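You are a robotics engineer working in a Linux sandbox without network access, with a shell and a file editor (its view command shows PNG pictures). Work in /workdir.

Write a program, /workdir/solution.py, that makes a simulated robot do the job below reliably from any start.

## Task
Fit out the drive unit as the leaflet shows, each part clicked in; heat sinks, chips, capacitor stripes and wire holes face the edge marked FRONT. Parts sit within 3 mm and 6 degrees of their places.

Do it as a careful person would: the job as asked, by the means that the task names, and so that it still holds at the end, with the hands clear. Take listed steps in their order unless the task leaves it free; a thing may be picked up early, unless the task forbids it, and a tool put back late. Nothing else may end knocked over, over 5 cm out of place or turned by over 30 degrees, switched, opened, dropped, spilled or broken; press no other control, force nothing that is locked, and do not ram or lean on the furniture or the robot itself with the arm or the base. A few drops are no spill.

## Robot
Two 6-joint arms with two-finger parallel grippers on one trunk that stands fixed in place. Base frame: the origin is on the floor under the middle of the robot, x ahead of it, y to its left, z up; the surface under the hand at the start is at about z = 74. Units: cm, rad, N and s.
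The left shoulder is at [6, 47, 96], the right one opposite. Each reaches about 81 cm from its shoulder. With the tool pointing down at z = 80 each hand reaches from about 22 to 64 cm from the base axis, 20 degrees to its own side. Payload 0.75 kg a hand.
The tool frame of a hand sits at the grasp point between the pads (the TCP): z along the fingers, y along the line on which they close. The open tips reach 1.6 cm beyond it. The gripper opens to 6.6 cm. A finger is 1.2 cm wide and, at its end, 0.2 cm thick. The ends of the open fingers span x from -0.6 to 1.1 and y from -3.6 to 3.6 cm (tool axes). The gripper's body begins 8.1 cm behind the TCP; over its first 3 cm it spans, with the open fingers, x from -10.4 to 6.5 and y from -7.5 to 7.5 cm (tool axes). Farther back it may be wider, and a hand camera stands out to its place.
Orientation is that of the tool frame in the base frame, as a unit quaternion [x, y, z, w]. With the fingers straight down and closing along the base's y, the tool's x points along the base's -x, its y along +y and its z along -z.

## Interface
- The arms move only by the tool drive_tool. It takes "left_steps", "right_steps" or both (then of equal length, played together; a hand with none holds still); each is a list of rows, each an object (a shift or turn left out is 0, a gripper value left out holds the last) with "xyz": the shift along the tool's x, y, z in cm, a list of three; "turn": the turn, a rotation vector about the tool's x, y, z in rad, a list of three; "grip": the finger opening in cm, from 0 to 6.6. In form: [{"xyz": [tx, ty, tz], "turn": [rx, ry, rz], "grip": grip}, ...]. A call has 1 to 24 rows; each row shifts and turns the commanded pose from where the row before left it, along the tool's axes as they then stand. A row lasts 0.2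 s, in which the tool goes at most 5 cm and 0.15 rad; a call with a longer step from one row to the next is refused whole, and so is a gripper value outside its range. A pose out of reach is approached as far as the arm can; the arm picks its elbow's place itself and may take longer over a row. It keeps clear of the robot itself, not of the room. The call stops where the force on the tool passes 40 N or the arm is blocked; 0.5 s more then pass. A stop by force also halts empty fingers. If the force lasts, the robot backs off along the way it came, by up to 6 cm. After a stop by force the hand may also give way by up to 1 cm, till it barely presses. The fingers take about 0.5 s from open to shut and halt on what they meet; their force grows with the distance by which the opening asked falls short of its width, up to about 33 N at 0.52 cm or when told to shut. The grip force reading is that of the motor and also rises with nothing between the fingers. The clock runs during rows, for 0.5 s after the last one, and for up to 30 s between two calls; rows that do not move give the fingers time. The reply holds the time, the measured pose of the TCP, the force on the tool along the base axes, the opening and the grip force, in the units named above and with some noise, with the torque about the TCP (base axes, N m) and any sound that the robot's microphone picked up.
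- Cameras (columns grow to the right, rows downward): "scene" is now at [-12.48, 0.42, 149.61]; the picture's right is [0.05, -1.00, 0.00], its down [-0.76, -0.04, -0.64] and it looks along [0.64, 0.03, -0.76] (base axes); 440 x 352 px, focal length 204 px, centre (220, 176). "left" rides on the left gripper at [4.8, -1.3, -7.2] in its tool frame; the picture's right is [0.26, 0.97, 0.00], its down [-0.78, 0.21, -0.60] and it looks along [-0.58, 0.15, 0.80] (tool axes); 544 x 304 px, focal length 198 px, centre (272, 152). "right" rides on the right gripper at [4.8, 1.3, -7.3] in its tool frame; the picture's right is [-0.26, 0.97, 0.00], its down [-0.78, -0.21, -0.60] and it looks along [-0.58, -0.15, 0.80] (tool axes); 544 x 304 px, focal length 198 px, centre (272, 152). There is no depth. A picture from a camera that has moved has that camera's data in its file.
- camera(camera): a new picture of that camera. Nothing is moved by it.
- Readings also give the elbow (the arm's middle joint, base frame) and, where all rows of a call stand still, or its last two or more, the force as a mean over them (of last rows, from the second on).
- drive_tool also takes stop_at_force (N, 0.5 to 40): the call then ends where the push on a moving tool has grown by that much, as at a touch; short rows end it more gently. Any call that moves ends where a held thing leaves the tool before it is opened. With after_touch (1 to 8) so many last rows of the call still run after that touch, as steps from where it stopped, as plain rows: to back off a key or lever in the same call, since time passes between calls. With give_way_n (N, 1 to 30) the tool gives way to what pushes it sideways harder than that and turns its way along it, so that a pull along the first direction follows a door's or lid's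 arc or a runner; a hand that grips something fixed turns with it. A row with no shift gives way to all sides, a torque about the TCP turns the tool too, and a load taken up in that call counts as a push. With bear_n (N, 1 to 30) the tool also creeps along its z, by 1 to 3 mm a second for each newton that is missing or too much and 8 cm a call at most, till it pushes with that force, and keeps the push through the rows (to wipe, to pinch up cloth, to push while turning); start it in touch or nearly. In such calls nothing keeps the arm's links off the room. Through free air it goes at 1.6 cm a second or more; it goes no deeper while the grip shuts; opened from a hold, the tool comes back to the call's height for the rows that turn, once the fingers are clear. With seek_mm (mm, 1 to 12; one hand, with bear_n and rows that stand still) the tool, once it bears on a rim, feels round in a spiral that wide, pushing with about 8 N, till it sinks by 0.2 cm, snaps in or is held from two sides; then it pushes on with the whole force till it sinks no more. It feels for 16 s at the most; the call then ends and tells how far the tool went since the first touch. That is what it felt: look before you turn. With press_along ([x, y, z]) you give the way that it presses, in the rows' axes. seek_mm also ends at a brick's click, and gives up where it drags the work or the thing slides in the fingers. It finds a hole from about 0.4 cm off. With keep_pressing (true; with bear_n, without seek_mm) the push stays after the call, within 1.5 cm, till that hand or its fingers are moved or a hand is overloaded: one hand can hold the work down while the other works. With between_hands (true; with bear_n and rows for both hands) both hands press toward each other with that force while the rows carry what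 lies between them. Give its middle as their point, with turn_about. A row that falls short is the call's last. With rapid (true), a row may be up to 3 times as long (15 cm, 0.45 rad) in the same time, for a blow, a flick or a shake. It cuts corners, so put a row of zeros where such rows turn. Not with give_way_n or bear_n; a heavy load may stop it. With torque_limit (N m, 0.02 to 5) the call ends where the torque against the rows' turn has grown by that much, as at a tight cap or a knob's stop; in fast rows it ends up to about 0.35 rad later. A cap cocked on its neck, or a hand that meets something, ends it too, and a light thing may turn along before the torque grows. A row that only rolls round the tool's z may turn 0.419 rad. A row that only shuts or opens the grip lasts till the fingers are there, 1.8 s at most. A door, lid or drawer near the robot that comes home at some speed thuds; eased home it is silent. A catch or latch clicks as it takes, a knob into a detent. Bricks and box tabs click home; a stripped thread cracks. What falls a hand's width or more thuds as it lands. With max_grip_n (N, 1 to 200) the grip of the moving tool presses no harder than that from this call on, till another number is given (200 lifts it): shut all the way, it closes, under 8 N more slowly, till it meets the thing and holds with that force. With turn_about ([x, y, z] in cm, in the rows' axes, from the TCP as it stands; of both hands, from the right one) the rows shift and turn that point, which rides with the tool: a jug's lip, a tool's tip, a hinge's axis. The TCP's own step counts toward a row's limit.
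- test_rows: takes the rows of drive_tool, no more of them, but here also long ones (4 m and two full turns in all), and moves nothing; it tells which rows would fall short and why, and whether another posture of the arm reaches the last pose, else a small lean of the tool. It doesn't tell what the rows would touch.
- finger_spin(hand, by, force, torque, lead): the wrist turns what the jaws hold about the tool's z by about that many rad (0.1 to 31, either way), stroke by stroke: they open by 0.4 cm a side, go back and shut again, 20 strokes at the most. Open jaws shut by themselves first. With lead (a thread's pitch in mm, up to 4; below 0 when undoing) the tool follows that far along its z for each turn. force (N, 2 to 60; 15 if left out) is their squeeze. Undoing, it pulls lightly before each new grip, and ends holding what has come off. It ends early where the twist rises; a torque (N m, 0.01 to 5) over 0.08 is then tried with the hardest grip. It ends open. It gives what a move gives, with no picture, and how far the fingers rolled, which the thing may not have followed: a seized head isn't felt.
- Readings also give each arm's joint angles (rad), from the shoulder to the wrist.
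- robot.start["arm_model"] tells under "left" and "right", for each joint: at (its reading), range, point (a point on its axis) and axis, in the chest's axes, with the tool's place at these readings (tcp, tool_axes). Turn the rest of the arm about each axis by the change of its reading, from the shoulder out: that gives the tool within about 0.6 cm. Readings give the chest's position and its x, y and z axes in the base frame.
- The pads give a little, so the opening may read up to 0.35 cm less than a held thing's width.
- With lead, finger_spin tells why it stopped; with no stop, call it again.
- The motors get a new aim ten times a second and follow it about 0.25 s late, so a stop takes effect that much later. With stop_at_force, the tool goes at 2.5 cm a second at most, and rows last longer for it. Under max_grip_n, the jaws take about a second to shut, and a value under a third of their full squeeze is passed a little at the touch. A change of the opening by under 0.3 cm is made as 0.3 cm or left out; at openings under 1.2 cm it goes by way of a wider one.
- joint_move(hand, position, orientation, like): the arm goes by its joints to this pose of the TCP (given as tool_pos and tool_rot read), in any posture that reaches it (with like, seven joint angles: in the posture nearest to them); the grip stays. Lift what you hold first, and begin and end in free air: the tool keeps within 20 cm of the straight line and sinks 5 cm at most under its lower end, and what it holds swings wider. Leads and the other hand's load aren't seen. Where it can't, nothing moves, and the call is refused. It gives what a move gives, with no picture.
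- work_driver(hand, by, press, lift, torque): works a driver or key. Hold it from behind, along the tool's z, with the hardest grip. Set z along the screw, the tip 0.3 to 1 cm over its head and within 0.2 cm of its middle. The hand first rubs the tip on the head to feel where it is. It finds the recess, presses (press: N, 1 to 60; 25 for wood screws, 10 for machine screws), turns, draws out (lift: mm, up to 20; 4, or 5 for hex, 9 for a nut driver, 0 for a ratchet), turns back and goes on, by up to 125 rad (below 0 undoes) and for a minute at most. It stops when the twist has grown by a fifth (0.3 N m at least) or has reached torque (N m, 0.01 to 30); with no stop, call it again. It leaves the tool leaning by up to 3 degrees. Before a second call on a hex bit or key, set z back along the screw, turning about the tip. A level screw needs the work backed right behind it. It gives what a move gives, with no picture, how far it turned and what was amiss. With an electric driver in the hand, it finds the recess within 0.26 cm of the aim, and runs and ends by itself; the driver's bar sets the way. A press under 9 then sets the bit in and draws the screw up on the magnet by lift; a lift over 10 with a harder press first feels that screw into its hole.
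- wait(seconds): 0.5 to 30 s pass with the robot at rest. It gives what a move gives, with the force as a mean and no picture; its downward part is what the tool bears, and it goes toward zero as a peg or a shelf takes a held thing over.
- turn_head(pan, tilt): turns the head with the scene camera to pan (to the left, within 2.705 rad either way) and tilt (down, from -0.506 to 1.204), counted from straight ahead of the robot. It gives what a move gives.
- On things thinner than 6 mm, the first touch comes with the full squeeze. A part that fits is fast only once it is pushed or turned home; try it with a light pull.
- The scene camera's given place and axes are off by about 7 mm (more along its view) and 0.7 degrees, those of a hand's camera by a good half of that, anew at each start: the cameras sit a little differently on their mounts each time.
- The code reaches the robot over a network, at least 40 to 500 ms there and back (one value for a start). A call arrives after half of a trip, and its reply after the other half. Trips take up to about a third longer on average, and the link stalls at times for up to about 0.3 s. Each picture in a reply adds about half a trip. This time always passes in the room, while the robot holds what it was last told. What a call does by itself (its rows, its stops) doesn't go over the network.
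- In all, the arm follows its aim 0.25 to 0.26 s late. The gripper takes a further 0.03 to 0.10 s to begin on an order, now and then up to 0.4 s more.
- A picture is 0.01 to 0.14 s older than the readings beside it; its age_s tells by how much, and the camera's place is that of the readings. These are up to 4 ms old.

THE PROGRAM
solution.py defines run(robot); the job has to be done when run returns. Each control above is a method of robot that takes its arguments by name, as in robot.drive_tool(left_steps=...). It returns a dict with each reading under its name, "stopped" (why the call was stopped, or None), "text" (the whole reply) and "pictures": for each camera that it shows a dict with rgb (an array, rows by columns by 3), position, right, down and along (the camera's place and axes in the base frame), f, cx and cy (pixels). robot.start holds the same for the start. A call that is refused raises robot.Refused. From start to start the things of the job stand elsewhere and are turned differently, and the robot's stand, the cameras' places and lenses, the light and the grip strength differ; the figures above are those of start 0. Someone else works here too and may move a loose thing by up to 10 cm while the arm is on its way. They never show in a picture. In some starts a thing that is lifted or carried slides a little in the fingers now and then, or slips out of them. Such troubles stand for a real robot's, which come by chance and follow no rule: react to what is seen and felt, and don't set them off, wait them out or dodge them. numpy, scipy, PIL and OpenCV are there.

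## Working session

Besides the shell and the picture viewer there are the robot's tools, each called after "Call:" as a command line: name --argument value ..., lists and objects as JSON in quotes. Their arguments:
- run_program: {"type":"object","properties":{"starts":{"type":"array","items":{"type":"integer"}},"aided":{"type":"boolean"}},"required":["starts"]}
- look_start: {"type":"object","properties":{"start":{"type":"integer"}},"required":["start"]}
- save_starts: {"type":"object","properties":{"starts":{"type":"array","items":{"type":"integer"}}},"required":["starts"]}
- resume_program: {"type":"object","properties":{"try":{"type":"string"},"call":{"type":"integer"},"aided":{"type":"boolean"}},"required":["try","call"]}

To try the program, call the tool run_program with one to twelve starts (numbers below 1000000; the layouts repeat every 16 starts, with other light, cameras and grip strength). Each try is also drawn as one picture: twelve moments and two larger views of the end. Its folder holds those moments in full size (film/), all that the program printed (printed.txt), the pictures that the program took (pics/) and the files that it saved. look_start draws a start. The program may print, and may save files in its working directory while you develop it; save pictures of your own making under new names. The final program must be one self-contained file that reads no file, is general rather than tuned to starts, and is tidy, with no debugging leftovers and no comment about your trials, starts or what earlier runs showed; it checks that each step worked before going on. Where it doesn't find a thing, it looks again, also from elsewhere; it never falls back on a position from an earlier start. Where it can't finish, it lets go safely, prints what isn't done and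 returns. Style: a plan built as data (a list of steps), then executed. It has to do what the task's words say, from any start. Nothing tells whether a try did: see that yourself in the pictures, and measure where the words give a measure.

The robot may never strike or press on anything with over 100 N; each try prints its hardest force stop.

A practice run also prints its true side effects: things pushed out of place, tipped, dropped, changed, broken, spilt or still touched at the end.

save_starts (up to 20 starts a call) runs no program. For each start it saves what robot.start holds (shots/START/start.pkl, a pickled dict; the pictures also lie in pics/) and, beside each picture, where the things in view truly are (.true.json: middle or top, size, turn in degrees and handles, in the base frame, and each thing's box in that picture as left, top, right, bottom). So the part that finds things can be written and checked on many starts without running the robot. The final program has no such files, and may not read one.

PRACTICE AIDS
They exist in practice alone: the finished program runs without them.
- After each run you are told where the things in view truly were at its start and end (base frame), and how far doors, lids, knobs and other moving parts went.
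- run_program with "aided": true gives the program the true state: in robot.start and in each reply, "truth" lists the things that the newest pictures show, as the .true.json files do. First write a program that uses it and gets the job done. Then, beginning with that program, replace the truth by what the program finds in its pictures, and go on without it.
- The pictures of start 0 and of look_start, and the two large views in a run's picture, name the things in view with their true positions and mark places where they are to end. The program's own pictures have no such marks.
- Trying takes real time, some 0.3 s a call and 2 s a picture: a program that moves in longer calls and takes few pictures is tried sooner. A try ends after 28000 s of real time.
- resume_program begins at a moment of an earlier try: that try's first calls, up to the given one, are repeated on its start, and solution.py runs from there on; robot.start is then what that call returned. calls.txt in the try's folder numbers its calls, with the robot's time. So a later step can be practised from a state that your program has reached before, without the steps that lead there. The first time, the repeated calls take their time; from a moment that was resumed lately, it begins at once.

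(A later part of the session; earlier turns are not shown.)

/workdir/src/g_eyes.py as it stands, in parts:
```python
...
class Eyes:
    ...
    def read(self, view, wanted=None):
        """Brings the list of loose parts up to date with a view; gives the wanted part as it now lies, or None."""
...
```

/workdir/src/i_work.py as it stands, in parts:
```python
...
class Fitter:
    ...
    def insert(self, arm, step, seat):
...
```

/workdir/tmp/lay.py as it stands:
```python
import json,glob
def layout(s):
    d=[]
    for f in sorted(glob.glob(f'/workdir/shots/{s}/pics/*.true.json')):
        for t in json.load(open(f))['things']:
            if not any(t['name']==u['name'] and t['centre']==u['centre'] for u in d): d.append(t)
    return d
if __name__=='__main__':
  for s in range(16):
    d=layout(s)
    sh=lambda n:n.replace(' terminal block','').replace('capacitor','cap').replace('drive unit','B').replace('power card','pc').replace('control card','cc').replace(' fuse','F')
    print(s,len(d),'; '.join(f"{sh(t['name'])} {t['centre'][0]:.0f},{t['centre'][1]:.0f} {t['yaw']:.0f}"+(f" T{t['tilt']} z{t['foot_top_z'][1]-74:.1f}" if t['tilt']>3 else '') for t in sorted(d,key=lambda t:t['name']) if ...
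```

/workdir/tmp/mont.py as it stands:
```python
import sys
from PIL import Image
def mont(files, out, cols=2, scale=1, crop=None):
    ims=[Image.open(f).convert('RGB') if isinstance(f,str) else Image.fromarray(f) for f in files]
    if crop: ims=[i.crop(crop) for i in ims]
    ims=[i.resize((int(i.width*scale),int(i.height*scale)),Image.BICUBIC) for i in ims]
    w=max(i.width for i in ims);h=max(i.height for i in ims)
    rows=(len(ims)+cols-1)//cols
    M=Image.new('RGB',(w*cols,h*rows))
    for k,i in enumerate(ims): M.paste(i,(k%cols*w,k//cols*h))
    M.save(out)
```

```bash
cd /workdir && cat src/h_plan.py tmp/dev.py tmp/lib.py tmp/replay.py tmp/mk.sh
```

```text
# ---------------------------------------------------------------- choosing grips and routes

# Tool poses in a part's frame, the widths that the fingers meet and what speaks against each grip.
Grips = namedtuple('Grips', 'poses widths costs')
BACK_OFF, LIFT = 5.5, 6.0
SET_DOWN, HAND_OVER = 2.5, 3.0


def some(grips, which):
    return Grips(*(field[which] for field in grips))


def pinches_of(kind):
    """Where a part can be pinched: the line on which the fingers close, the point, the width and a cost."""
    (x, y, z), middle = kind.shape.high - kind.shape.low, kind.shape.middle
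    if kind.sort == 'card':
        return [(Y, (0, middle[1], 3.9), y, 0), (X, (0, 0, 4.0), x, 2.5), (Z, (0, 0, z / 2), z, 3)] + [
            (Y, (side * 1.6, middle[1], height), y, cost) for side in (-1, 1) for height, cost in ((3.9, 0.8), (2.8, 1.2))]
    if kind.sort == 'relay':
        return [(X, (0, 0, 2.5), x, 0), (Y, (0, 0, 2.5), y, 0.1), (X, (0, 0, 1.4), x, 0.5), (Y, (0, 0, 1.4), y, 0.5)]
    if kind.sort == 'capacitor':
        return [(rot_z(a * DEG) @ X, (0, 0, 2.6), x, 0) for a in range(0, 180, 30)] + [(X, (0, 0, 1.1), x, 1), (Z, middle, z, 1)]
    if kind.sort == 'choke':
        return [(rot_z(a * DEG) @ X, (0, 0, 1.75), 2.7, 0.5 * (a % 90 > 0)) for a in range(0, 180, 45)] + [(Z, middle, z, 2)]
    if kind.sort == 'fuse':
        return [(Y, (0, 0, 2.45), y, 0), (X, (0, 0, 2.25), x, 0.3), (Z, (0.8, 0, z / 2), z, 3)]
    return [(Y, (0, 0, 1.8), y, 0), (X, (0, 0, 1.8), x, 0.1), (Z, middle, z, 1)]


@lru_cache(None)
def grips_of(name):
    kind, grips = KINDS[name], []
    for line, point, width, cost in pinches_of(kind):
        for angle, flip in itertools.product(np.arange(0, 360, 7.5) * DEG, (1, -1)):
            along = rot_of(line * angle) @ (X if line[2] else -Z)
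            rot = np.c_[np.cross(flip * line, along), flip * line, along]
            for depth in (0.5, 0.2, -0.05) if kind.sort == 'fuse' else (0.5, -0.05) if cost > 2 else (0.5,):
                grips.append((pose_of(point + depth * along - rot @ TIP, rot), width, cost + 0.5 - depth))
    return Grips(*map(np.array, zip(*grips)))


def backed_off(poses, by=BACK_OFF):
    """Tool poses drawn back halfway between along the fingers and straight up."""
    way = Z - poses[..., :3, 2]
    return poses_of(poses[..., :3, 3] + by * way / (norm(way, axis=-1, keepdims=True) + 1e-9), poses[..., :3, :3])


def opening(widths, spare):
    return np.minimum(widths + spare, OPEN)


def squeeze(room, least, enough, most):
    """A cost that grows up to most as the room shrinks from enough to least, and is endless below that."""
    return np.where(room < least, np.inf, most * ((enough - room) / (enough - least)).clip(0) ** 2)


def inverses(poses):
    rots = np.swapaxes(poses[..., :3, :3], -1, -2)
    return poses_of(-(rots @ poses[..., :3, 3:])[..., 0], rots)


def finger_gaps(poses, widths, others):
    """How far fingers at these poses and widths stay from those of a hand at the origin, as both open and shut."""
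    gaps = []
    for spare in (0, 1.2):
        x, y, z, _ = placed(poses, hand_balls(1, widths + spare, TIPS)).T
        back, out = 1.6 - z, np.abs(y) - others / 2
        sides = [-back, x - 0.735 - 0.22 * back, -0.215 - 0.333 * back - x, out - 0.75 - 0.403 * back, -out]
        gaps.append(np.max(sides, 0).min(0, initial=np.inf))
    return np.minimum(*gaps)


def sharing_costs(side, givers, takers):
    """What speaks against two hands holding a part at once, for each pair of grips."""
    costs = np.full((len(givers.poses), len(takers.poses)), np.inf, 'f')
    bodies = placed(takers.poses, hand_balls(-side, 0, BODY))
    for row, pose, width in zip(costs, givers.poses, givers.widths):
        room = gap_between(bodies, placed(pose, hand_balls(side, 0, BODY)))
        able = np.flatnonzero((room > 1) & (takers.poses[:, :3, 2] @ pose[:3, 2] < 0.45))
        relative, widths = inverse(pose) @ takers.poses[able], takers.widths[able]
        tips = np.minimum(finger_gaps(relative, widths, width), finger_gaps(inverses(relative), width, widths))
        row[able] = squeeze(room[able], 1, 4, 1) + squeeze(tips, 0.25, 0.8, 1.5)
    return costs


class Planner:
    """Finds the cheapest way for a part into its socket: directly, by setting it down or by handing it over."""

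    def __init__(self, body, step, whim=0.0):
        self.body, self.room, self.kind = body, body.room, KINDS[step.part]
        grips = grips_of(step.part)
        self.grips = grips._replace(costs=grips.costs + whim * body.chance.random(len(grips.costs)))
        self.seats = self.room.board @ seat_of(step) @ twins_of(self.kind)
        self.boxes, self.tables = self.room.boxes(), {}

    @cached_property
    def rests(self):
        """Poses in which the part can be set down on a free spot."""
        grid = np.array([(x, y, TABLE + 1, 0) for x in range(29, 56, 2) for y in range(-40, 41, 2)])
        grid = grid[clearance([box for box in self.boxes if box is not BENCH], grid[:, None], 5) > 4.2, :3]
        spots = np.unique(cdist([(32, 0), (46, 0), (32, 14), (32, -14), (36, 30)], grid[:, :2]).argmin(1))
        shape, sort = self.kind.shape, self.kind.sort
        faces = [FACES[2], FACES[4]] if sort in ('card', 'fuse') else FACES[:1] if sort == 'capacitor' else [FACES[0], FACES[2], FACES[3]]
        rots = [rot_z(yaw * DEG) @ face for face in faces for yaw in range(0, 360, 30)]
        return np.array([pose_of((*spot[:2], TABLE - ((shape.quads - shape.middle) @ rot[2]).min()) - rot @ shape.middle, rot)
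                         for spot in grid[spots] for rot in rots])

    def stances(self, arm, grips, places, boxes, lean, which=np.s_[:]):
        """What speaks against each grip (columns) on the part in each place (rows)."""
        poses = (places[:, None] @ grips.poses).reshape(-1, 4, 4)
        costs = np.full(len(poses), np.inf)
        able = np.flatnonzero(poses[:, 2, 2] < -0.2)
        able = able[slack(arm.joints_for(poses[able])) > 0]
        poses, widths = poses[able], grips.widths[able % len(grips.widths)]
        way = np.array([poses, backed_off(poses, 2), backed_off(poses), pose_of(LIFT * Z) @ poses])
        joints = arm.joints_for(way)
        hands = placed(way, hand_balls(arm.side, opening(widths, 0.7), which))
        low = hands[0, :, :, 2] - hands[0, :, :, 3] - TABLE
        things = [box for box in boxes if box is not BENCH]
        costs[able] = (lean * np.arccos(-poses[:, 2, 2].clip(-1)) ** 2 + 0.4 * poses[:, 2, :3] @ arm.mount[:3, 2] + 0.4
                       + squeeze(slack(joints).min(0), -0.03, 0.2, 1) + squeeze(-np.ptp(joints, axis=0).max(-1), -1, -0.4, 1)
                       + squeeze(low.min(1), 0.05, 0.3, 0.5) + squeeze(low[:, BODY].min(1), 0, 2, 0.7)
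                       + squeeze(clearance(things, hands, 0.7).min(0), -0.35, 0.7, 5)
                       + squeeze(clearance(boxes, link_balls(arm, joints[0]), 1.5), 0, 1.5, 1))
        return costs.reshape(len(places), -1)

    def options(self, arm, grips, changes):
        """Per grip the costs of finishing by way of each seat, each rest and each grip of the other hand."""
        tables = [self.stances(arm, grips, self.seats, self.boxes, 2.5).T]
        if changes:
            again = np.min([(self.resting(hand, self.grips) + self.finishing(hand, changes - 1)).min(1) for hand in self.body.arms], 0)
            tables.append(SET_DOWN + self.resting(arm, grips).T + again + 10 * (self.kind.sort == 'card'))
            later = self.finishing(self.body.other(arm), changes - 1)
            best = np.argsort(later)[:min(np.isfinite(later).sum(), 160)]
            tables.append(np.full((len(grips.poses), len(later)), np.inf))
            tables[2][:, best] = HAND_OVER + later[best] + sharing_costs(-arm.side, some(self.grips, best), grips).T
        return [table + grips.costs[:, None] for table in tables]

    def resting(self, arm, grips):
        if grips is not self.grips or arm not in self.tables:
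            costs = self.stances(arm, grips, self.rests, self.boxes, 1.0, np.s_[:17])
            return self.tables.setdefault(arm, costs) if grips is self.grips else costs
        return self.tables[arm]

    def finishing(self, arm, changes):
        if (arm, changes) not in self.tables:
            self.tables[arm, changes] = np.hstack(self.options(arm, self.grips, changes)).min(1)
        return self.tables[arm, changes]

    def best_pick(self, parts, skews=(0,)):
        """The part to take, the arm, the grip and by how much the shutting fingers have to turn the part."""
        picks = []
        for part, arm in itertools.product(parts, self.body.arms):
            corners = carry(part.pose, part.shape.quads.reshape(-1, 3))
            sunk = (self.room.heights(corners) - corners[:, 2]).max()
            poses = pose_of(Z * sunk * (abs(sunk) < 0.8 and (part.kind.sort != 'card' or part.pose[2, 2] < 0.9))) @ np.array([part.turned(skew) for skew in skews])
            costs = self.stances(arm, self.grips, poses, self.room.boxes(part), 1.0)
            picks += [(part, arm, skew, row + 2 * (skew != 0) + 10 * abs(skew)) for skew, row in zip(skews, costs)]
        if len(skews) == 1 and min(costs.min() for *_, costs in picks) > 3.5:
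            return self.best_pick(parts, np.arange(-36, 37, 9) * DEG)
        for changes in range(3):
            totals = np.array([costs + self.finishing(arm, changes) for _, arm, _, costs in picks])
            if totals.min() < 4 + 5 * changes:
                break
        if np.isinf(totals.min()):
            raise Setback('no grip on it leads to its socket')
        which, grip = np.unravel_index(totals.argmin(), totals.shape)
        LOG(' plan', changes, totals.min(), 'pick', picks[which][3][grip], 'skew', picks[which][2] / DEG, picks[which][1].name, gname(self.grips, grip))  #D
        return *picks[which][:2], some(self.grips, grip), picks[which][2]

    def best_move(self, arm, grip):
        """What to do with the part in a hand: 'seat' or 'rest' with its pose there, or 'pass' with that and a grip."""
        held = Grips(*(np.array([field]) for field in grip))
        for changes in range(3):
            costs = np.hstack(self.options(arm, held, changes))[0]
            for i in np.argsort(costs)[:12]:
                if costs[i] >= (3.5, 8.5, np.inf)[changes]:
                    break
                LOG(' move', changes, costs[i], i)  #D
                if i < len(self.seats):
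                    return 'seat', inverse(self.room.board) @ self.seats[i]
                i -= len(self.seats)
                if i < len(self.rests):
                    return 'rest', self.rests[i]
                taken = some(self.grips, i - len(self.rests))
                pose = self.meeting(arm, grip, taken)
                if pose is not None:
                    return 'pass', pose, taken
        return None

    def meeting(self, giver, given, taken):
        """A pose of the part in which both hands reach their grips, or None."""
        chance, taker, count = self.body.chance, self.body.other(giver), 9000
        poses = poses_of(chance.uniform((26, -24, 81), (50, 24, 96), (count, 3)), Rotation.from_quat(chance.normal(size=(count, 4))).as_matrix())
        for spread in (1, 0.4, 0):
            costs = np.zeros(len(poses))
            for arm, grip, back in ((giver, given, 0), (taker, taken, 0), (giver, given, BACK_OFF), (taker, taken, BACK_OFF)):
                hands = poses @ grip.poses @ pose_of(-back * Z)
                joints = arm.joints_for(hands)
                able = slack(joints) > 0.05
                poses, hands, joints = poses[able], hands[able], joints[able]
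                balls = np.concatenate([placed(hands, hand_balls(arm.side, 3, np.s_[:17])), link_balls(arm, joints)], 1)
                costs = (costs[able] + squeeze(slack(joints), 0, 0.4, 1) + 0.03 * (joints[:, [3, 5]] ** 2).sum(1)
                         + squeeze(clearance(self.boxes + [CLUTTER], balls, 4), 2, 4, 0.5))
            middles = poses[:, :3, :3] @ self.kind.shape.middle + poses[:, :3, 3]
            aside = distances(box_of(self.room.board, (-14, -10, 0), (14, 10, 50)), middles)
            costs += (0.05 * (middles[:, 2] - TABLE) + 0.2 * (4 - aside).clip(0, 6)
                      + squeeze(clearance(self.boxes + [CLUTTER], placed(poses, part_balls(self.kind.shape))), 2, 3, 0.5))
            if not np.isfinite(costs).any():
                return None
            best = poses[np.argsort(costs)[:10]]
            nudges = chance.normal(0, spread, (80, 1, 6)) * (np.arange(80) > 0)[:, None, None]
            poses = (best @ poses_of(3 * nudges[..., :3], Rotation.from_rotvec(0.2 * nudges[:, 0, 3:]).as_matrix()[:, None])).reshape(-1, 4, 4)
        LOG(' meeting', costs.min(), best[0][:3, 3])  #D
        return best[0]


import pickle,time,os
np.set_printoptions(precision=2,suppress=True,linewidth=200)
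class Rec:
    def __init__(s,robot):
        s.r=robot;s.start=robot.start;s.Refused=robot.Refused;s.f=open('rec.pkl','wb');s.n=0;s.last=robot.start;s.seen=list(robot.start.get('truth',[]))
        pickle.dump(('start',{},robot.start),s.f);s.t=0
    def __getattr__(s,name):
        def call(**k):
            r=getattr(s.r,name)(**k);s.n+=1;pickle.dump((name,k,r),s.f);s.f.flush()
            if 'time' in r:s.last=r;s.t=r['time']
            if 'truth' in r:s.truth=r['truth']
            x=[l for l in r.get('text','').split('\n') if l and not l.startswith(('time','left_','right_','chest','head','left joints','right joints','stops so'))]
            if x and name!='camera':LOG('   <<',x)
            return r
        return call
LOGF=None
def LOG(*a):
    global LOGF
    if LOGF is None:LOGF=open('log.txt','w')
    print('%d %.0f'%(REC.n,REC.t),*[round(float(x),2) if isinstance(x,(float,np.floating)) else x for x in a],file=LOGF,flush=True)
def dstep(a,b):
    s=step_between(a,b);s[3:]/=DEG;return s
def overlay(view,shape,pose,S=2,im=None,col=(255,0,255)):
    if im is None: im=cv2.resize((255*(view.rgb/255.)**.75).astype('uint8'),None,fx=S,fy=S,interpolation=cv2.INTER_CUBIC)
    ids=np.r_[0,shape.patch+1][draw(carry(pose,shape.quads),view.f*S,view.cx*S,view.cy*S,view.width*S,view.height*S)[0]]
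    e=(ids!=np.roll(ids,1,0))|(ids!=np.roll(ids,1,1)); im[e]=im[e]*.5+np.array(col)*.5
    return im
def SAVE(name,im):
    os.makedirs('dbg',exist_ok=True);cv2.imwrite(f'dbg/{REC.n:04d}_{name}.jpg',im[...,::-1],[1,88])
def tname(n):
    for a,b in(('two',2),('three',3),('four',4),('five',5)):n=n.replace(a,str(b))
    return n
def gname(G,i=...):
    P=G.poses[i];return 'close%s along%s tip%s'%(P[:3,1].round(1)+0,P[:3,2].round(2)+0,carry(P,TIP).round(1)+0)
def record(robot):
    global REC,TRIES
    TRIES=4
    REC=Rec(robot);return REC
def truly(step):
    T=getattr(REC,'truth',[]);b=[t for t in T if t['name']=='drive unit']
    if not b:return ''
    S=inverse(pose_of((*b[0]['centre'][:2],74),rot_z(b[0]['yaw']*DEG))@seat_of(step))
    return [('true',carry(S,t['centre'])-t['size'][2]/2*Z,(t['yaw']-b[0]['yaw']+45)%90-45,t['tilt']) for t in T if tname(t['name'])==step.part and norm(carry(S,t['centre'])[:2])<2]
import os;os.environ["OMP_NUM_THREADS"]=os.environ["OPENBLAS_NUM_THREADS"]="1"
import sys,glob,pickle,time,json,os
sys.path.insert(0,'/workdir/tmp')
for _f in sorted(glob.glob('/workdir/src/[a-z]_*.py')): exec(compile(open(_f).read(),_f,'exec'))
exec(open('/workdir/tmp/dev.py').read())
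from mont import mont
from lay import layout
def survey(s):
    d=pickle.load(open(f'/workdir/runs/010_start{s}/survey.pkl','rb'));V=[]
    for x in d['views']:
        v=View.__new__(View);v.__dict__.update(x);v.free=v.free.astype('f');V.append(v)
    return d['board'],d['tray'],V
SUR=(96,98,99,101,102,107,108,109,110,111)
def load(p):
    f=open(p if p.endswith('.pkl') else f'/workdir/runs/{p}/rec.pkl','rb');o=[]
    while True:
        try:o.append(pickle.load(f))
        except (EOFError,pickle.UnpicklingError):return o
def jac(a,q):
    return np.array([np.r_[(a.links(q+d)[2][:3,3]-a.links(q)[2][:3,3]),vector_of(a.links(q+d)[2][:3,:3]@a.links(q)[2][:3,:3].T)] for d in 1e-5*np.eye(6)]).T/1e-5
class Done(BaseException):pass
class Fake:
    class Refused(Exception):pass
    def __init__(s,p):s.R=load(p);s.start=s.R[0][2];s.i=0
    def __getattr__(s,name):
        def call(**k):
            s.i+=1
            if s.i>=len(s.R) or s.R[s.i][0]!=name:raise Done(s.i)
            return s.R[s.i][2]
        return call
cd /workdir; cat src/[a-y]_*.py tmp/dev.py "$@" > solution.py; python3 -m py_compile solution.py
```

```bash
cd /workdir && for s in 1 7; do echo == $s; grep -E "STEP|SETBACK|END|plan |move " runs/014_start$s/log.txt | cut -c1-170; done
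```

```text
== 1
20 37 STEP Step(part='power card', x=-10.0, y=7.2) cpu 2.48
53 79  plan 0 0.16 pick 0.08 skew 0.0 left close[0. 1. 0.] along[ 0.  0. -1.] tip[ 0.  -0.5  3.4]
61 93  move 0 0.07 0
78 113 STEP Step(part='power card', x=-3.4, y=7.2) cpu 14.63
167 231  plan 0 0.16 pick 0.08 skew 0.0 left close[0. 1. 0.] along[ 0.  0. -1.] tip[ 0.  -0.5  3.4]
177 245  move 0 0.08 0
194 266 STEP Step(part='power card', x=3.2, y=7.2) cpu 30.87
194 266  plan 0 0.16 pick 0.07 skew 0.0 left close[ 0. -1.  0.] along[ 0.13  0.   -0.99] tip[ 0.1 -0.5  3.4]
201 276  move 0 0.09 0
219 300 STEP Step(part='control card', x=10.1, y=7.2) cpu 32.63
219 300  plan 0 0.57 pick 0.17 skew 0.0 left close[ 0. -1.  0.] along[ 0.38  0.   -0.92] tip[ 0.2 -0.1  3.4]
230 318  move 2 7.6 710
243 342  move 1 3.4 164
255 360  move 0 0.38 0
274 382 STEP Step(part='relay', x=-11.0, y=2.2) cpu 35.64
274 382  plan 0 0.16 pick 0.08 skew 0.0 right close[1. 0. 0.] along[ 0.  0. -1.] tip[0. 0. 2.]
285 401  move 0 0.08 0
302 421 STEP Step(part='relay', x=-6.2, y=2.2) cpu 37.14
302 421  plan 0 0.16 pick 0.08 skew 0.0 left close[1. 0. 0.] along[ 0.  0. -1.] tip[0. 0. 2.]
311 436  move 0 0.08 1
333 461 SETBACK the relay did not click in
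333 461  move 0 0.08 1
352 479 STEP Step(part='relay', x=-1.4, y=2.2) cpu 39.5
352 479  plan 0 0.37 pick 0.12 skew 0.0 left close[-1.  0.  0.] along[ 0.   -0.26 -0.97] tip[ 0.  -0.1  2. ]
362 497  move 0 0.2 0
383 525 STEP Step(part='capacitor', x=4.5, y=2.4) cpu 40.92
383 525  plan 0 0.69 pick 0.22 skew 0.0 right close[-0.5  0.9  0. ] along[ 0.22  0.13 -0.97] tip[0.1 0.1 2.1]
396 544  move 0 0.42 0
413 565 STEP Step(part='capacitor', x=10.3, y=2.4) cpu 42.63
413 565  plan 1 4.1 pick 0.07 skew 0.0 right close[-1.  0.  0.] along[ 0.   -0.13 -0.99] tip[ 0.  -0.1  2.1]
421 576  move 1 4.04 2
430 591  plan 0 1.46 pick 0.27 skew 0.0 right close[ 0.9 -0.5  0. ] along[ 0.25  0.43 -0.87] tip[0.1 0.2 2.2]
444 611  move 0 0.79 0
463 633 SETBACK the capacitor did not click in
463 633  move 0 0.69 0
484 653 SETBACK the capacitor did not click in
484 653  move 0 0.79 0
508 677 SETBACK stopped in row 7 (right hand): the arm was blocked; the commanded pose is now the measured one
509 679  move 0 0.76 0
534 709 SETBACK stopped in row 7 (right hand): the force on the tool passed its limit at 40 N (the readings are from after the stop); the commanded pose is now the measur
536 715 END ['capacitor', 'choke', 'choke', 'blue fuse', 'red fuse', 'yellow fuse', '3-way terminal block', '5-way terminal block', '2-way terminal block', '4-way termina
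== 7
20 48 STEP Step(part='power card', x=-10.0, y=7.2) cpu 2.56
259 577  plan 0 0.16 pick 0.08 skew 0.0 left close[ 0. -1.  0.] along[ 0.  0. -1.] tip[ 0.  -0.5  3.4]
269 605  move 0 0.08 0
287 634 STEP Step(part='power card', x=-3.4, y=7.2) cpu 111.02
524 1106  plan 0 0.16 pick 0.08 skew 0.0 left close[ 0. -1.  0.] along[ 0.  0. -1.] tip[ 0.  -0.5  3.4]
536 1131  move 0 0.08 0
557 1165 SETBACK the power card did not click in
557 1165  move 0 0.08 0
577 1193 SETBACK the power card did not click in
577 1193  move 0 0.08 0
594 1218 STEP Step(part='power card', x=3.2, y=7.2) cpu 156.8
594 1218  plan 0 0.3 pick 0.1 skew 0.0 left close[ 0. -1.  0.] along[ 0.26  0.   -0.97] tip[ 0.1 -0.5  3.4]
601 1230  move 0 0.2 0
618 1258 STEP Step(part='control card', x=10.1, y=7.2) cpu 159.33
618 1258  plan 0 1.39 pick 0.28 skew 0.0 left close[ 0. -1.  0.] along[ 0.5   0.   -0.87] tip[ 0.3 -0.1  3.5]
627 1273  move 0 0.93 0
647 1306 STEP Step(part='relay', x=-11.0, y=2.2) cpu 161.46
647 1306  plan 0 0.16 pick 0.08 skew 0.0 left close[-1.  0.  0.] along[ 0.  0. -1.] tip[0. 0. 2.]
661 1331  move 0 0.08 0
678 1360 STEP Step(part='relay', x=-6.2, y=2.2) cpu 163.05
678 1360  plan 0 0.16 pick 0.08 skew 0.0 left close[-1.  0.  0.] along[ 0.  0. -1.] tip[0. 0. 2.]
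688 1379  move 0 0.08 0
708 1414 STEP Step(part='relay', x=-1.4, y=2.2) cpu 165.07
708 1414  plan 1 3.68 pick 0.08 skew 0.0 left close[ 0. -1.  0.] along[0.99 0.   0.13] tip[0.5 0.  2.6]
715 1428  move 1 3.58 183
728 1456  move 0 0.08 0
749 1489 SETBACK the relay did not click in
749 1489  move 0 0.08 0
768 1517 STEP Step(part='capacitor', x=4.5, y=2.4) cpu 169.59
768 1517  plan 0 0.16 pick 0.08 skew 0.0 right close[-0.9 -0.5  0. ] along[ 0.  0. -1.] tip[0.  0.  2.1]
775 1531  move 0 0.08 0
793 1561 STEP Step(part='capacitor', x=10.3, y=2.4) cpu 171.56
793 1561  plan 0 0.16 pick 0.08 skew 0.0 right close[ 0. -1.  0.] along[ 0.  0. -1.] tip[0.  0.  2.1]
802 1575  move 0 0.08 0
819 1604 STEP Step(part='choke', x=4.5, y=-2.4) cpu 173.36
819 1604  plan 0 0.17 pick 0.08 skew 0.0 right close[0. 1. 0.] along[ 0.  0. -1.] tip[0.  0.  1.2]
831 1623  move 0 0.15 1
850 1654 STEP Step(part='choke', x=10.3, y=-2.4) cpu 175.02
850 1654  plan 0 0.25 pick 0.1 skew 0.0 right close[ 0. -1.  0.] along[ 0.13  0.   -0.99] tip[0.1 0.  1.3]
861 1674  move 0 0.5 1
876 1699 STEP Step(part='blue fuse', x=-11.0, y=-2.5) cpu 177.01
876 1699  plan 1 4.62 pick 0.65 skew 0.0 left close[-1.  0.  0.] along[ 0.   -0.99  0.13] tip[ 0.  -0.2  2.3]
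889 1728  move 1 3.33 107
897 1750 SETBACK the right hand does not make out the blue fuse
897 1750  move 1 3.61 107
910 1778  move 0 0.52 0
930 1810 STEP Step(part='red fuse', x=-6.2, y=-2.5) cpu 184.25
930 1810  plan 1 4.25 pick 0.11 skew 0.0 left close[-1.  0.  0.] along[ 0. -1.  0.] tip[ 0.  -0.2  2.2]
940 1833  move 1 3.88 99
951 1860 SETBACK stopped in row 3 (left hand): the force on the tool passed its limit at 40 N (the readings are from after the stop) (hand on the other arm); the commande
951 1860  move 0 0.08 1
952 1862 SETBACK stopped in row 5 (left hand): the force on the tool passed its limit at 40 N (the readings are from after the stop) (hand on the other arm); the commande
952 1862  move 0 0.08 1
956 1875 SETBACK the red fuse left the fingers
975 1909  plan 1 4.88 pick 0.18 skew 0.0 left close[1. 0. 0.] along[ 0.   -0.97  0.26] tip[0.  0.  2.2]
988 1932  move 1 3.36 101
994 1948 SETBACK the right hand does not make out the red fuse
996 1958 END ['red fuse', 'yellow fuse', '3-way terminal block', '5-way terminal block', '2-way terminal block', '4-way terminal block'] cpu 196.3
```

```bash
cd /workdir && grep -E "blob|gone" runs/014_start7/log.txt | awk '$1<260' | cut -c1-150 | grep -v None | head -40; grep -E "blob" runs/014_start7/log.txt | awk '$1<260' | grep None | head -30;  python3 - <<'E'
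exec(open('tmp/lib.py').read())
for t in layout(7): print(t['name'],np.round(t['centre'],1),t['yaw'],t.get('tilt'))
E
```

```text
23 52   blob [35.51 46.12 75.5 ] ('blue fuse', array([35.89, 46.15, 73.84]), 'up', array([-0.,  1.,  0.]), 0.91, np.float32(4.3), 1)
29 62   blob [50.07 26.15 75.5 ] ('red fuse', array([49.55, 26.37, 73.53]), 'up', array([0., 1., 0.]), 0.94, np.float32(4.5), 1)
29 62   blob [57.41 30.71 75.5 ] ('relay', array([57.43, 30.55, 75.34]), 'up', array([ 0.01, -0.  ,  1.  ]), 0.85, np.float32(3.6), 1)
31 65   blob [49.29 25.66 75.5 ] ('red fuse', array([49.96, 26.24, 73.79]), 'up', array([0., 1., 0.]), 0.91, np.float32(4.2), 1)
33 68   blob [37.46 22.56 76.8 ] ('control card', array([36.98, 22.7 , 76.67]), 'up', array([0.  , 0.02, 1.  ]), 0.94, np.float32(2.7), 2)
33 68   blob [44.21 26.34 75.9 ] ('power card', array([42.49, 25.86, 76.46]), 'up', array([0.  , 0.04, 1.  ]), 0.94, np.float32(1.9), 1)
33 68   blob [43.07 30.79 76.8 ] ('power card', array([42.38, 32.87, 76.52]), 'up', array([0.  , 0.04, 1.  ]), 0.89, np.float32(1.9), 1)
37 77   blob [51.95 14.22 75.5 ] ('relay', array([51.78, 14.08, 75.44]), 'up', array([-0., -0.,  1.]), 0.88, np.float32(3.9), 1)
37 77   blob [49.36 25.01 75.5 ] ('red fuse', array([49.9 , 26.28, 73.89]), 'up', array([ 0.01,  1.  , -0.  ]), 0.92, np.float32(3.8), 1)
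39 80   blob [27.7  13.11 75.5 ] ('yellow fuse', array([28.34, 13.38, 74.47]), 'up', array([-0.21,  0.98,  0.  ]), 0.92, np.float32(4.2), 1)
41 86   blob [45.72 -4.68 75.5 ] ('choke', array([45.79, -4.36, 75.07]), 'up', array([-0.01, -0.  ,  1.  ]), 0.84, np.float32(3.0), 1)
43 91   blob [ 40.14 -34.48  75.5 ] ('capacitor', array([ 39.72, -34.  ,  75.96]), 'up', array([ 0., -0.,  1.]), 0.89, np.float32(3.9), 2)
43 91   blob [ 37.41 -22.38  75.5 ] ('capacitor', array([ 36.7 , -22.65,  76.09]), 'up', array([0., 0., 1.]), 0.89, np.float32(3.2), 1)
43 91   blob [ 42.89 -23.21  75.5 ] ('3-way terminal block', array([ 42.5 , -23.24,  75.23]), 'up', array([-0.01, -0.  ,  1.  ]), 0.84, np.float32(2.6
45 95   blob [ 31.38 -36.23  75.5 ] ('5-way terminal block', array([ 31.28, -35.99,  75.27]), 'up', array([-0.  ,  0.02,  1.  ]), 0.73, np.float32(3.0
45 95   blob [ 26.49 -22.66  75.5 ] ('4-way terminal block', array([ 26.29, -22.83,  75.45]), 'up', array([-0.01, -0.  ,  1.  ]), 0.85, np.float32(3.6
45 95   blob [ 27.17 -28.25  75.5 ] ('2-way terminal block', array([ 26.97, -28.28,  75.37]), 'up', array([-0.01, -0.01,  1.  ]), 0.83, np.float32(3.0
47 99   blob [ 45.21 -30.14  75.5 ] ('choke', array([ 45.49, -30.01,  75.22]), 'up', array([-0.,  0.,  1.]), 0.85, np.float32(3.0), 1)
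49 101   blob [29.68 -7.68 78.85] ('2-way terminal block', array([30.74, -9.77, 76.84]), 'up', array([-0.14,  0.99,  0.03]), 0.55, np.float32(1.2), 1)
49 101   blob [29.83 -3.16 77.9 ] ('3-way terminal block', array([28.34, -2.64, 77.62]), 'up', array([-0.06,  0.19, -0.98]), 0.64, np.float32(0.9), 1)
65 150   blob [24.93 -8.91 78.7 ] ('4-way terminal block', array([23.72, -8.69, 78.  ]), 'up', array([ 0.17,  0.99, -0.03]), 0.64, np.float32(1.4), 8)
69 162   gone yellow fuse [28.34 13.38 74.47]
69 162   blob [29.57  5.12 79.4 ] ('2-way terminal block', array([29.16,  5.62, 77.63]), 'up', array([-0.3 ,  0.93, -0.21]), 0.57, np.float32(0.9), 1)
71 166   gone 3-way terminal block [28.34 -2.64 77.62]
71 166   gone 2-way terminal block [29.16  5.62 77.63]
81 195   blob [28.99  6.34 79.4 ] ('2-way terminal block', array([27.62,  6.54, 79.51]), 'up', array([-0.07,  0.04, -1.  ]), 0.8, np.float32(0.9), 1)
83 202   blob [43.73 20.18 76.8 ] ('power card', array([42.52, 18.67, 76.48]), 'up', array([-0.  ,  0.04,  1.  ]), 0.93, np.float32(1.9), 1)
83 202   blob [48.35 25.99 75.5 ] ('red fuse', array([50.21, 26.15, 73.67]), 'up', array([-0.,  1., -0.]), 0.93, np.float32(4.0), 1)
91 221   blob [48.88 25.52 75.5 ] ('red fuse', array([50.03, 26.33, 73.69]), 'up', array([0.01, 1.  , 0.  ]), 0.91, np.float32(4.1), 1)
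97 233   blob [48.57 26.42 75.5 ] ('red fuse', array([49.89, 26.2 , 73.62]), 'up', array([-0.  ,  1.  ,  0.01]), 0.91, np.float32(4.1), 1)
99 236   blob [48.82 26.17 75.5 ] ('red fuse', array([49.96, 26.15, 73.7 ]), 'up', array([0.  , 1.  , 0.01]), 0.92, np.float32(4.0), 1)
107 259   gone 2-way terminal block [30.74 -9.77 76.84]
107 259   blob [25.62  9.98 75.5 ] ('capacitor', array([25.53, 11.77, 75.16]), 'up', array([0., 1., 0.]), 0.58, np.float32(1.3), 3)
113 273   gone 2-way terminal block [27.62  6.54 79.51]
117 278   blob [27.88 13.68 75.5 ] ('yellow fuse', array([28.25, 13.17, 74.4 ]), 'up', array([-0.21,  0.98, -0.02]), 0.91, np.float32(3.3), 1)
117 278   blob [29.45  7.2  77.9 ] ('2-way terminal block', array([29.15,  6.35, 77.37]), 'up', array([-0.94,  0.21, -0.28]), 0.55, np.float32(1.0), 1
123 293   blob [28.43 14.29 76.8 ] ('yellow fuse', array([28.81, 14.18, 75.8 ]), 'up', array([-0.98, -0.04, -0.2 ]), 0.76, np.float32(1.2), 1)
134 325   blob [48.18 26.28 75.5 ] ('red fuse', array([49.87, 26.15, 73.72]), 'up', array([0., 1., 0.]), 0.92, np.float32(3.8), 1)
166 390   gone 2-way terminal block [29.15  6.35 77.37]
173 411   gone yellow fuse [28.81 14.18 75.8 ]
25 54   blob [34.33 45.49 75.5 ] None
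27 57   blob [21.66 26.71 75.9 ] None
35 72   blob [24.26  8.52 79.3 ] None
35 72   blob [22.31 27.77 75.5 ] None
39 80   blob [29.69  1.61 77.9 ] None
39 80   blob [22.88 21.28 75.9 ] None
39 80   blob [27.06  6.95 77.9 ] None
41 86   blob [29.91 -9.35 78.7 ] None
43 91   blob [ 26.83 -12.18  78.7 ] None
43 91   blob [ 31.09 -18.29  77.9 ] None
49 101   blob [27.31 -2.61 77.9 ] None
49 101   blob [25.12  6.31 79.3 ] None
49 101   blob [27.25  2.26 77.9 ] None
49 101   blob [27.13  6.93 77.9 ] None
49 101   blob [21.73  9.77 75.5 ] None
49 101   blob [28.74  6.13 79.4 ] None
49 101   blob [30.93  7.24 77.9 ] None
49 101   blob [27.36 13.81 76.8 ] None
51 108   blob [26.4   6.87 77.9 ] None
51 108   blob [29.47  1.67 79.4 ] None
51 108   blob [32.37  2.7  77.9 ] None
51 108   blob [27.83 13.95 75.5 ] None
51 108   blob [33.14 -2.3  77.9 ] None
51 108   blob [29.37  6.   79.4 ] None
51 108   blob [34.99  5.41 77.9 ] None
51 108   blob [32.94  7.09 77.9 ] None
55 117   blob [24.76  6.18 77.9 ] None
55 117   blob [25.68  1.54 79.3 ] None
55 117   blob [26.21 12.9  75.5 ] None
55 117   blob [27.31  2.12 77.9 ] None
drive unit [29.7 -4.5 76. ] -89.0 0
power card [42.5 32.  77. ] -90.0 2
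power card [42.5 25.  77. ] -90.0 2
power card [42.5 18.  77. ] -90.0 2
control card [37. 22. 77.] -90.0 1
relay [57.8 29.5 75.8] 146.0 0
relay [51.9 13.2 75.8] -78.0 0
relay [34.2 39.  74.9] 112.0 90
capacitor [ 37.3 -22.8  76. ] 173.0 0
capacitor [ 40.2 -34.   76. ] 142.0 0
choke [ 46.1 -30.4  75.2] 112.0 0
choke [46.5 -4.6 75.2] 63.0 0
blue fuse [36.4 45.4 74.4] 102.0 90
red fuse [50.  25.3 74.4] -114.0 90
yellow fuse [28.2 12.9 74.8] -83.0 91
three-way terminal block [ 43.  -23.5  75.3] 179.0 0
```

```bash
cd /workdir && grep -E "blob|gone" runs/014_start1/log.txt | awk '$1<170' | cut -c1-150 | head -60
```

```text
23 39   blob [23.61 42.57 75.5 ] ('red fuse', array([24.41, 42.6 , 74.09]), 'up', array([0., 1., 0.]), 0.93, np.float32(3.9), 1)
25 42   blob [48.72 25.01 76.8 ] ('power card', array([47.52, 24.62, 76.74]), 'up', array([-0.01,  0.01,  1.  ]), 0.9, np.float32(2.3), 1)
25 42   blob [42.46 21.55 76.8 ] ('control card', array([42.08, 21.61, 77.02]), 'up', array([-0.,  0.,  1.]), 0.94, np.float32(2.0), 3)
25 42   blob [48.54 18.11 76.8 ] ('power card', array([47.49, 17.65, 76.92]), 'up', array([-0.01, -0.  ,  1.  ]), 0.83, np.float32(1.9), 1)
27 45   blob [57.39 20.38 75.5 ] ('relay', array([57.14, 20.65, 75.95]), 'up', array([-0.01, -0.01,  1.  ]), 0.89, np.float32(3.8), 1)
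29 47   blob [53.31 15.76 75.5 ] None
31 49   blob [51.54  2.59 77.9 ] None
31 49   blob [60.86 15.53 75.5 ] ('relay', array([60.28, 15.91, 75.85]), 'up', array([-0.01, -0.01,  1.  ]), 0.89, np.float32(3.6), 1)
31 49   blob [41.24 12.32 75.5 ] ('yellow fuse', array([40.27, 11.8 , 73.85]), 'up', array([-0.01,  1.  , -0.03]), 0.94, np.float32(3.8), 1)
31 49   blob [53.36 15.46 75.5 ] ('blue fuse', array([53.2 , 14.99, 73.98]), 'up', array([0.01, 1.  , 0.  ]), 0.94, np.float32(4.0), 1)
33 52   blob [38.71  1.05 77.9 ] None
33 52   blob [39.3   6.76 77.9 ] None
33 52   blob [40.73 13.09 75.5 ] None
35 57   blob [24.89 -2.08 75.5 ] ('relay', array([24.75, -2.45, 76.06]), 'up', array([ 0., -0.,  1.]), 0.89, np.float32(3.4), 1)
35 57   blob [36.41 -7.16 77.9 ] None
37 59   blob [ 28.55 -17.06  75.5 ] ('choke', array([ 28.66, -16.87,  75.11]), 'up', array([0.01, 0.  , 1.  ]), 0.84, np.float32(3.0), 1)
39 62   blob [ 56.57 -20.07  75.5 ] ('capacitor', array([ 55.77, -20.25,  75.94]), 'up', array([-0.,  0.,  1.]), 0.91, np.float32(2.9), 1)
39 62   blob [ 48.7  -17.39  75.5 ] ('2-way terminal block', array([ 48.62, -17.47,  75.41]), 'up', array([0., 0., 1.]), 0.86, np.float32(3.6), 1)
41 64   blob [ 56.31 -29.48  75.5 ] ('capacitor', array([ 55.73, -30.09,  76.09]), 'up', array([-0.  ,  0.01,  1.  ]), 0.93, np.float32(2.8), 1)
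43 67   blob [ 40.1  -37.04  75.5 ] ('5-way terminal block', array([ 39.94, -37.04,  75.26]), 'up', array([-0.02, -0.01,  1.  ]), 0.85, np.float32(3.6
43 67   blob [ 33.59 -31.89  75.5 ] ('3-way terminal block', array([ 33.53, -31.99,  75.46]), 'up', array([-0.01, -0.  ,  1.  ]), 0.88, np.float32(3.8
45 69   blob [ 28.29 -33.12  75.5 ] ('choke', array([ 28.45, -32.95,  75.09]), 'up', array([-0., -0.,  1.]), 0.85, np.float32(3.1), 1)
47 72   blob [ 51.09 -45.54  75.5 ] ('4-way terminal block', array([ 50.93, -45.62,  75.49]), 'up', array([ 0.  , -0.01,  1.  ]), 0.85, np.float32(3.8
49 74   blob [41.36 13.57 75.9 ] None
51 77   blob [47.51  6.99 79.  ] None
51 77   blob [47.87  3.48 77.9 ] None
51 77   blob [52.05  0.2  77.9 ] None
51 77   blob [48.76  1.82 78.85] None
53 79   blob [50.39  1.97 77.9 ] None
53 79   blob [54.2   1.6  78.85] None
53 79   blob [54.67 -2.59 78.7 ] None
53 79   blob [46.75  0.08 77.9 ] ('power card', array([50.17,  2.34, 80.19]), 'up', array([-0.99, -0.03,  0.15]), 0.58, np.float32(2.4), 1)
56 87   gone power card [50.17  2.34 80.19]
82 117   blob [40.95 12.61 75.5 ] ('yellow fuse', array([40.93, 12.46, 74.28]), 'up', array([-0.04,  1.  , -0.  ]), 0.93, np.float32(2.0), 1)
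82 117   blob [39.76 10.88 75.5 ] None
84 120   blob [41.19 12.16 75.5 ] ('yellow fuse', array([40.83, 12.48, 74.26]), 'up', array([ 0.01,  1.  , -0.  ]), 0.93, np.float32(1.8), 1)
84 120   blob [40.24 10.12 75.5 ] None
98 138   blob [39.35  1.36 77.9 ] ('capacitor', array([39.22,  2.35, 79.12]), 'up', array([ 0.13, -0.05,  0.99]), 0.6, np.float32(0.9), 1)
98 138   blob [40.93 13.1  75.9 ] ('yellow fuse', array([40.85, 12.36, 74.14]), 'up', array([ 0.  ,  1.  , -0.05]), 0.92, np.float32(1.9), 1)
98 138   blob [39.51  6.64 77.9 ] None
98 138   blob [52.82 16.58 75.5 ] ('blue fuse', array([53.61, 15.47, 74.02]), 'up', array([0., 1., 0.]), 0.86, np.float32(1.0), 1)
100 140   gone capacitor [39.22  2.35 79.12]
100 140   blob [39.18  0.61 77.9 ] ('capacitor', array([39.24,  1.35, 77.87]), 'up', array([ 0.01, -1.  ,  0.08]), 0.62, np.float32(1.7), 1)
102 142   gone capacitor [39.24  1.35 77.87]
102 142   blob [43.25 -2.94 77.9 ] None
104 143   blob [40.06 -2.51 77.9 ] None
106 145   blob [38.33  0.49 77.9 ] None
106 145   blob [36.11 -8.6  77.9 ] None
114 154   blob [42.35 -0.71 79.4 ] None
120 161   blob [49.38 -8.38 77.9 ] None
122 163   blob [50.47 -1.97 77.9 ] None
122 163   blob [54.   16.04 75.5 ] ('blue fuse', array([53.37, 15.8 , 74.07]), 'up', array([-0.,  1., -0.]), 0.93, np.float32(1.3), 1)
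122 163   blob [48.76 -8.34 77.9 ] None
122 163   blob [41.34 12.47 75.5 ] ('yellow fuse', array([40.71, 12.46, 74.3 ]), 'up', array([ 0.01,  1.  , -0.02]), 0.93, np.float32(1.0), 1)
122 163   blob [33.78  4.95 77.9 ] None
124 166   blob [51.88 -1.15 77.9 ] None
124 166   blob [51.73  6.03 77.9 ] None
126 169   blob [47.95  3.37 77.9 ] None
126 169   blob [45.69 -4.85 77.9 ] None
128 172   blob [43.43  0.92 77.9 ] None
```

```bash
cd /workdir && cat tmp/mont.py; awk '$1>=889' runs/014_start7/log.txt | grep -vE "press|blob|board" | cut -c1-200 | head -90; ls runs/014_start7/dbg | grep offer;  ls runs/014_start1/dbg | grep offer
```

```text
import sys
from PIL import Image
def mont(files, out, cols=2, scale=1, crop=None):
    ims=[Image.open(f).convert('RGB') if isinstance(f,str) else Image.fromarray(f) for f in files]
    if crop: ims=[i.crop(crop) for i in ims]
    ims=[i.resize((int(i.width*scale),int(i.height*scale)),Image.BICUBIC) for i in ims]
    w=max(i.width for i in ims);h=max(i.height for i in ims)
    rows=(len(ims)+cols-1)//cols
    M=Image.new('RGB',(w*cols,h*rows))
    for k,i in enumerate(ims): M.paste(i,(k%cols*w,k//cols*h))
    M.save(out)
889 1728   hold 2.79 firm 0.71 1088 [-0.01  0.19 -0.    2.14 -0.47  0.23] loose 0.71 976 [-0.    0.18 -0.02  2.67 -0.62  0.54]
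889 1728  move 1 3.33 107
889 1728  meeting 0.72 [35.18 16.4  84.16]
892 1738   hold 2.79 firm 0.54 786 [-0.02 -0.04 -0.01 -0.45  0.18 -0.01] loose 0.63 1206 [-0.04 -0.22 -0.   -5.73  0.72 -2.6 ]
892 1738   SLID
894 1745   offered 0.61 [ 0.37  0.33 -0.39  0.96 -0.04  1.62]
895 1747   settle [-0.19 -0.    0.05] [-0.07  0.01 -0.23]
896 1747   offered 0.35 [-0.11  0.12  0.09  0.14  0.02  0.06]
897 1750 SETBACK the right hand does not make out the blue fuse
897 1750  move 1 3.61 107
897 1750  meeting 0.72 [31.1  14.98 84.96]
900 1758   hold 2.79 firm 0.55 1072 [ 0.01 -0.01 -0.01 -0.02 -0.06 -0.01] loose 0.53 1067 [ 0.01 -0.02 -0.01  0.14 -0.12 -0.06]
902 1764   offered 0.59 [ 0.15  0.34 -0.5   1.26  0.1   2.21]
903 1768   settle [-0.17  0.12  0.13] [-0.2  -0.13  0.17]
904 1768   offered 0.39 [-0.05  0.12  0.05  0.22  0.06  0.07]
905 1770   settle [ 0.08 -0.09  0.05] [-0.01  0.03  0.11]
906 1771   shut 0.82 0.86 [ 0.13  0.03  0.07 -0.12 -0.08 -0.08]
910 1778   hold 0.79 firm 0.5 619 [ 0.18  0.06  0.22  0.05 -1.51  0.55] loose 0.53 619 [ 0.25  0.04  0.28 -0.07 -2.58  0.91]
910 1778  move 0 0.52 0
912 1782   hold 0.79 firm 0.38 408 [ 0.01 -0.01 -0.01 -0.03  0.11 -0.06] loose 0.41 424 [ 0.01 -0.02  0.07 -0.09  1.29 -0.8 ]
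912 1782   settle [-0.15  0.36 -3.46] [-0.26 -0.25 -0.06]
913 1786   settle [-0.2  -0.02 -0.08] [-0.24 -0.03 -0.5 ]
914 1786   hold 0.78 firm 0.4 493 [ 0.   -0.01  0.    0.02  0.14 -0.04] loose 0.42 504 [ 0.04 -0.03  0.17  0.76  1.49  0.52]
914 1786   settle [-0.11  0.02 -1.05] [-0.38 -0.05 -0.43]
915 1788   settle [ 0.03  0.   -0.  ] [-0.12  0.2  -0.08]
915 1788   over [ 0.   -0.03  1.75  0.1   0.2  -0.1 ]
926 1804    << ['heard: snap']
928 1805   hold 0.78 firm 0.44 536 [-0.03 -0.01  0.05 -0.13  1.27  0.12] loose 0.43 538 [-0.04 -0.02  0.05 -0.16  1.59  0.36]
928 1805   SEEN blue fuse True [-0.18 -0.01 -0.2  -0.25  1.4   0.36] lean 9.04 [('true', array([-0.05, -0.21,  0.05]), 0.0, 0)]
930 1810 STEP Step(part='red fuse', x=-6.2, y=-2.5) cpu 184.25
930 1810  plan 1 4.25 pick 0.11 skew 0.0 left close[-1.  0.  0.] along[ 0. -1.  0.] tip[ 0.  -0.2  2.2]
933 1820   wanted ('red fuse', 0.88, np.float32(4.5), array([ 0.76,  0.12,  0.33, -0.04, -0.43,  0.03]), 1)
934 1824   settle [-0.06  0.11 -0.3 ] [-0.19 -0.21  0.01]
934 1824   settle [-0.07  0.12 -2.6 ] [-0.19 -0.21  0.01]
935 1826   settle [-0.08  0.12  0.06] [ 0.13  0.51 -0.23]
936 1827   settle [-0.08  0.1   0.08] [ 0.01  0.53 -0.23]
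937 1828   settle [ 0.05 -0.05  0.05] [0.16 0.05 0.24]
938 1830   shut 2.79 2.9 [-0.06  0.05 -0.16  0.03 -0.12 -0.09]
940 1833   hold 2.78 firm 0.55 1112 [-0.04  0.03 -0.13  0.23  0.17 -0.33] loose 0.56 1116 [-0.04  0.03 -0.14  0.46  0.34 -0.68]
940 1833  move 1 3.88 99
940 1833  meeting 0.74 [45.22  7.93 82.91]
942 1840   hold 2.78 firm 0.37 1254 [ 0.   -0.3   0.07 -1.69  0.05  0.04] loose 0.55 1659 [-0.01 -0.52 -0.01 -4.58  0.35 -0.17]
942 1840   SLID
944 1844   offered 0.44 [-0.37  0.5   1.05 -0.17 -0.07 -0.06]
945 1847   settle [-0.08 -0.08  0.23] [-0.16 -0.19 -0.05]
946 1847   offered 0.55 [ 0.03  0.05 -0.02  0.14  0.02  0.07]
947 1849   settle [ 0.08 -0.03 -0.1 ] [ 0.23  0.36 -0.06]
948 1855   shut 0.98 0.86 [ 0.02 -0.27  0.01 -0.35  0.37  0.79]
949 1857    << ['heard: thud']
951 1860    << ['stopped in row 3 (left hand): the force on the tool passed its limit at 40 N (the readings are from after the stop) (hand on the other arm); the commanded pose is now the measured one
951 1860 SETBACK stopped in row 3 (left hand): the force on the tool passed its limit at 40 N (the readings are from after the stop) (hand on the other arm); the commanded pose is now the measured one
951 1860  move 0 0.08 1
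952 1862    << ['stopped in row 5 (left hand): the force on the tool passed its limit at 40 N (the readings are from after the stop) (hand on the other arm); the commanded pose is now the measured one
952 1862 SETBACK stopped in row 5 (left hand): the force on the tool passed its limit at 40 N (the readings are from after the stop) (hand on the other arm); the commanded pose is now the measured one
952 1862  move 0 0.08 1
956 1875   hold 0.0 firm 0.41 94 [-0.01 -0.01  0.01  0.01  0.01  0.07] loose 0.56 44 [-0.39 -0.11  0.3  -1.89  3.75  1.09]
956 1875 SETBACK the red fuse left the fingers
956 1875  look at [22.53  5.98 75.5 ] 0
958 1878  look at [45.07 28.41 75.9 ] 0
960 1881   tray 0.86 [-0.34 -0.84  0.14  0.3   0.73 -0.14]
960 1881  look at [49.63 25.49 75.5 ] 0
962 1884  look at [44.76 20.21 75.9 ] 0
964 1886   tray 0.39 [ 0.16 -0.62  0.   -0.07  1.88 -0.93]
967 1895  look at [40.94 11.27 75.5 ] 0
969 1899  look at [ 25.36 -28.37  75.5 ] 0
971 1903  look at [ 30.22 -34.83  75.5 ] 0
973 1905  look at [44.62 23.11 75.9 ] 1
975 1909   tray 0.61 [-0.49 -0.06  0.39 -0.19 -1.9  -0.81]
975 1909  plan 1 4.88 pick 0.18 skew 0.0 left close[1. 0. 0.] along[ 0.   -0.97  0.26] tip[0.  0.  2.2]
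978 1917   wanted ('red fuse', 0.79, np.float32(1.8), array([ 0.28,  0.19, -0.04, -0.17, -0.82, -0.93]), 1)
979 1920   settle [-0.09  0.08 -0.69] [0.75 0.35 0.59]
980 1921   settle [ 0.1  -0.11  0.06] [ 0.16 -0.02  0.71]
980 1921   settle [ 0.03 -0.36 -2.23] [ 0.16 -0.02  0.71]
981 1924   settle [-0.16  0.14  0.01] [ 0.07  0.13 -0.14]
982 1925   settle [-0.17  0.08  0.01] [-0.08  0.03 -0.6 ]
983 1926   settle [ 0.01 -0.1   0.06] [-0.57 -0.46 -0.6 ]
984 1927   settle [-0.    0.12  0.05] [-0.21 -0.3  -0.49]
986 1930   shut 2.79 2.9 [-0.08  0.09  0.01 -0.21  0.55  0.18]
988 1932   hold 2.79 firm 0.74 2199 [ 0.05  0.02  0.04 -1.56 -0.11 -0.06] loose 0.74 2190 [ 0.05  0.02  0.04 -1.75 -0.1  -0.07]
988 1932  move 1 3.36 101
988 1932  meeting 1.0 [42.91 -5.87 84.95]
991 1939   hold 2.79 firm 0.66 1661 [ 0.01 -0.05  0.01  0.3  -0.38  0.32] loose 0.67 1721 [ 0.01 -0.05  0.02  0.38 -0.7   1.49]
993 1945   offered 0.29 [ 0.27  0.24 -0.34  0.07  0.4   0.34]
994 1948 SETBACK the right hand does not make out the red fuse
995 1954    << ['heard: thud']
996 1958 END ['red fuse', 'yellow fuse', '3-way terminal block', '5-way terminal block', '2-way terminal block', '4-way terminal block'] cpu 196.3
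0720_offer.jpg
0722_offer.jpg
0894_offer.jpg
0896_offer.jpg
0902_offer.jpg
0904_offer.jpg
0944_offer.jpg
0946_offer.jpg
0993_offer.jpg
0235_offer.jpg
0237_offer.jpg
0247_offer.jpg
0249_offer.jpg
```

```bash
cd /workdir && python3 - <<'E'
import sys;sys.path.insert(0,'tmp')
from mont import mont
d='runs/014_start7/dbg/'
mont([d+x for x in ('0889_hold.jpg','0892_hold.jpg','0894_offer.jpg','0896_offer.jpg','0942_hold.jpg','0944_offer.jpg','0946_offer.jpg','0993_offer.jpg')],'tmp/m.png',cols=3,scale=0.8,crop=(200,0,880,500))
E
```

```text
(no output)
```

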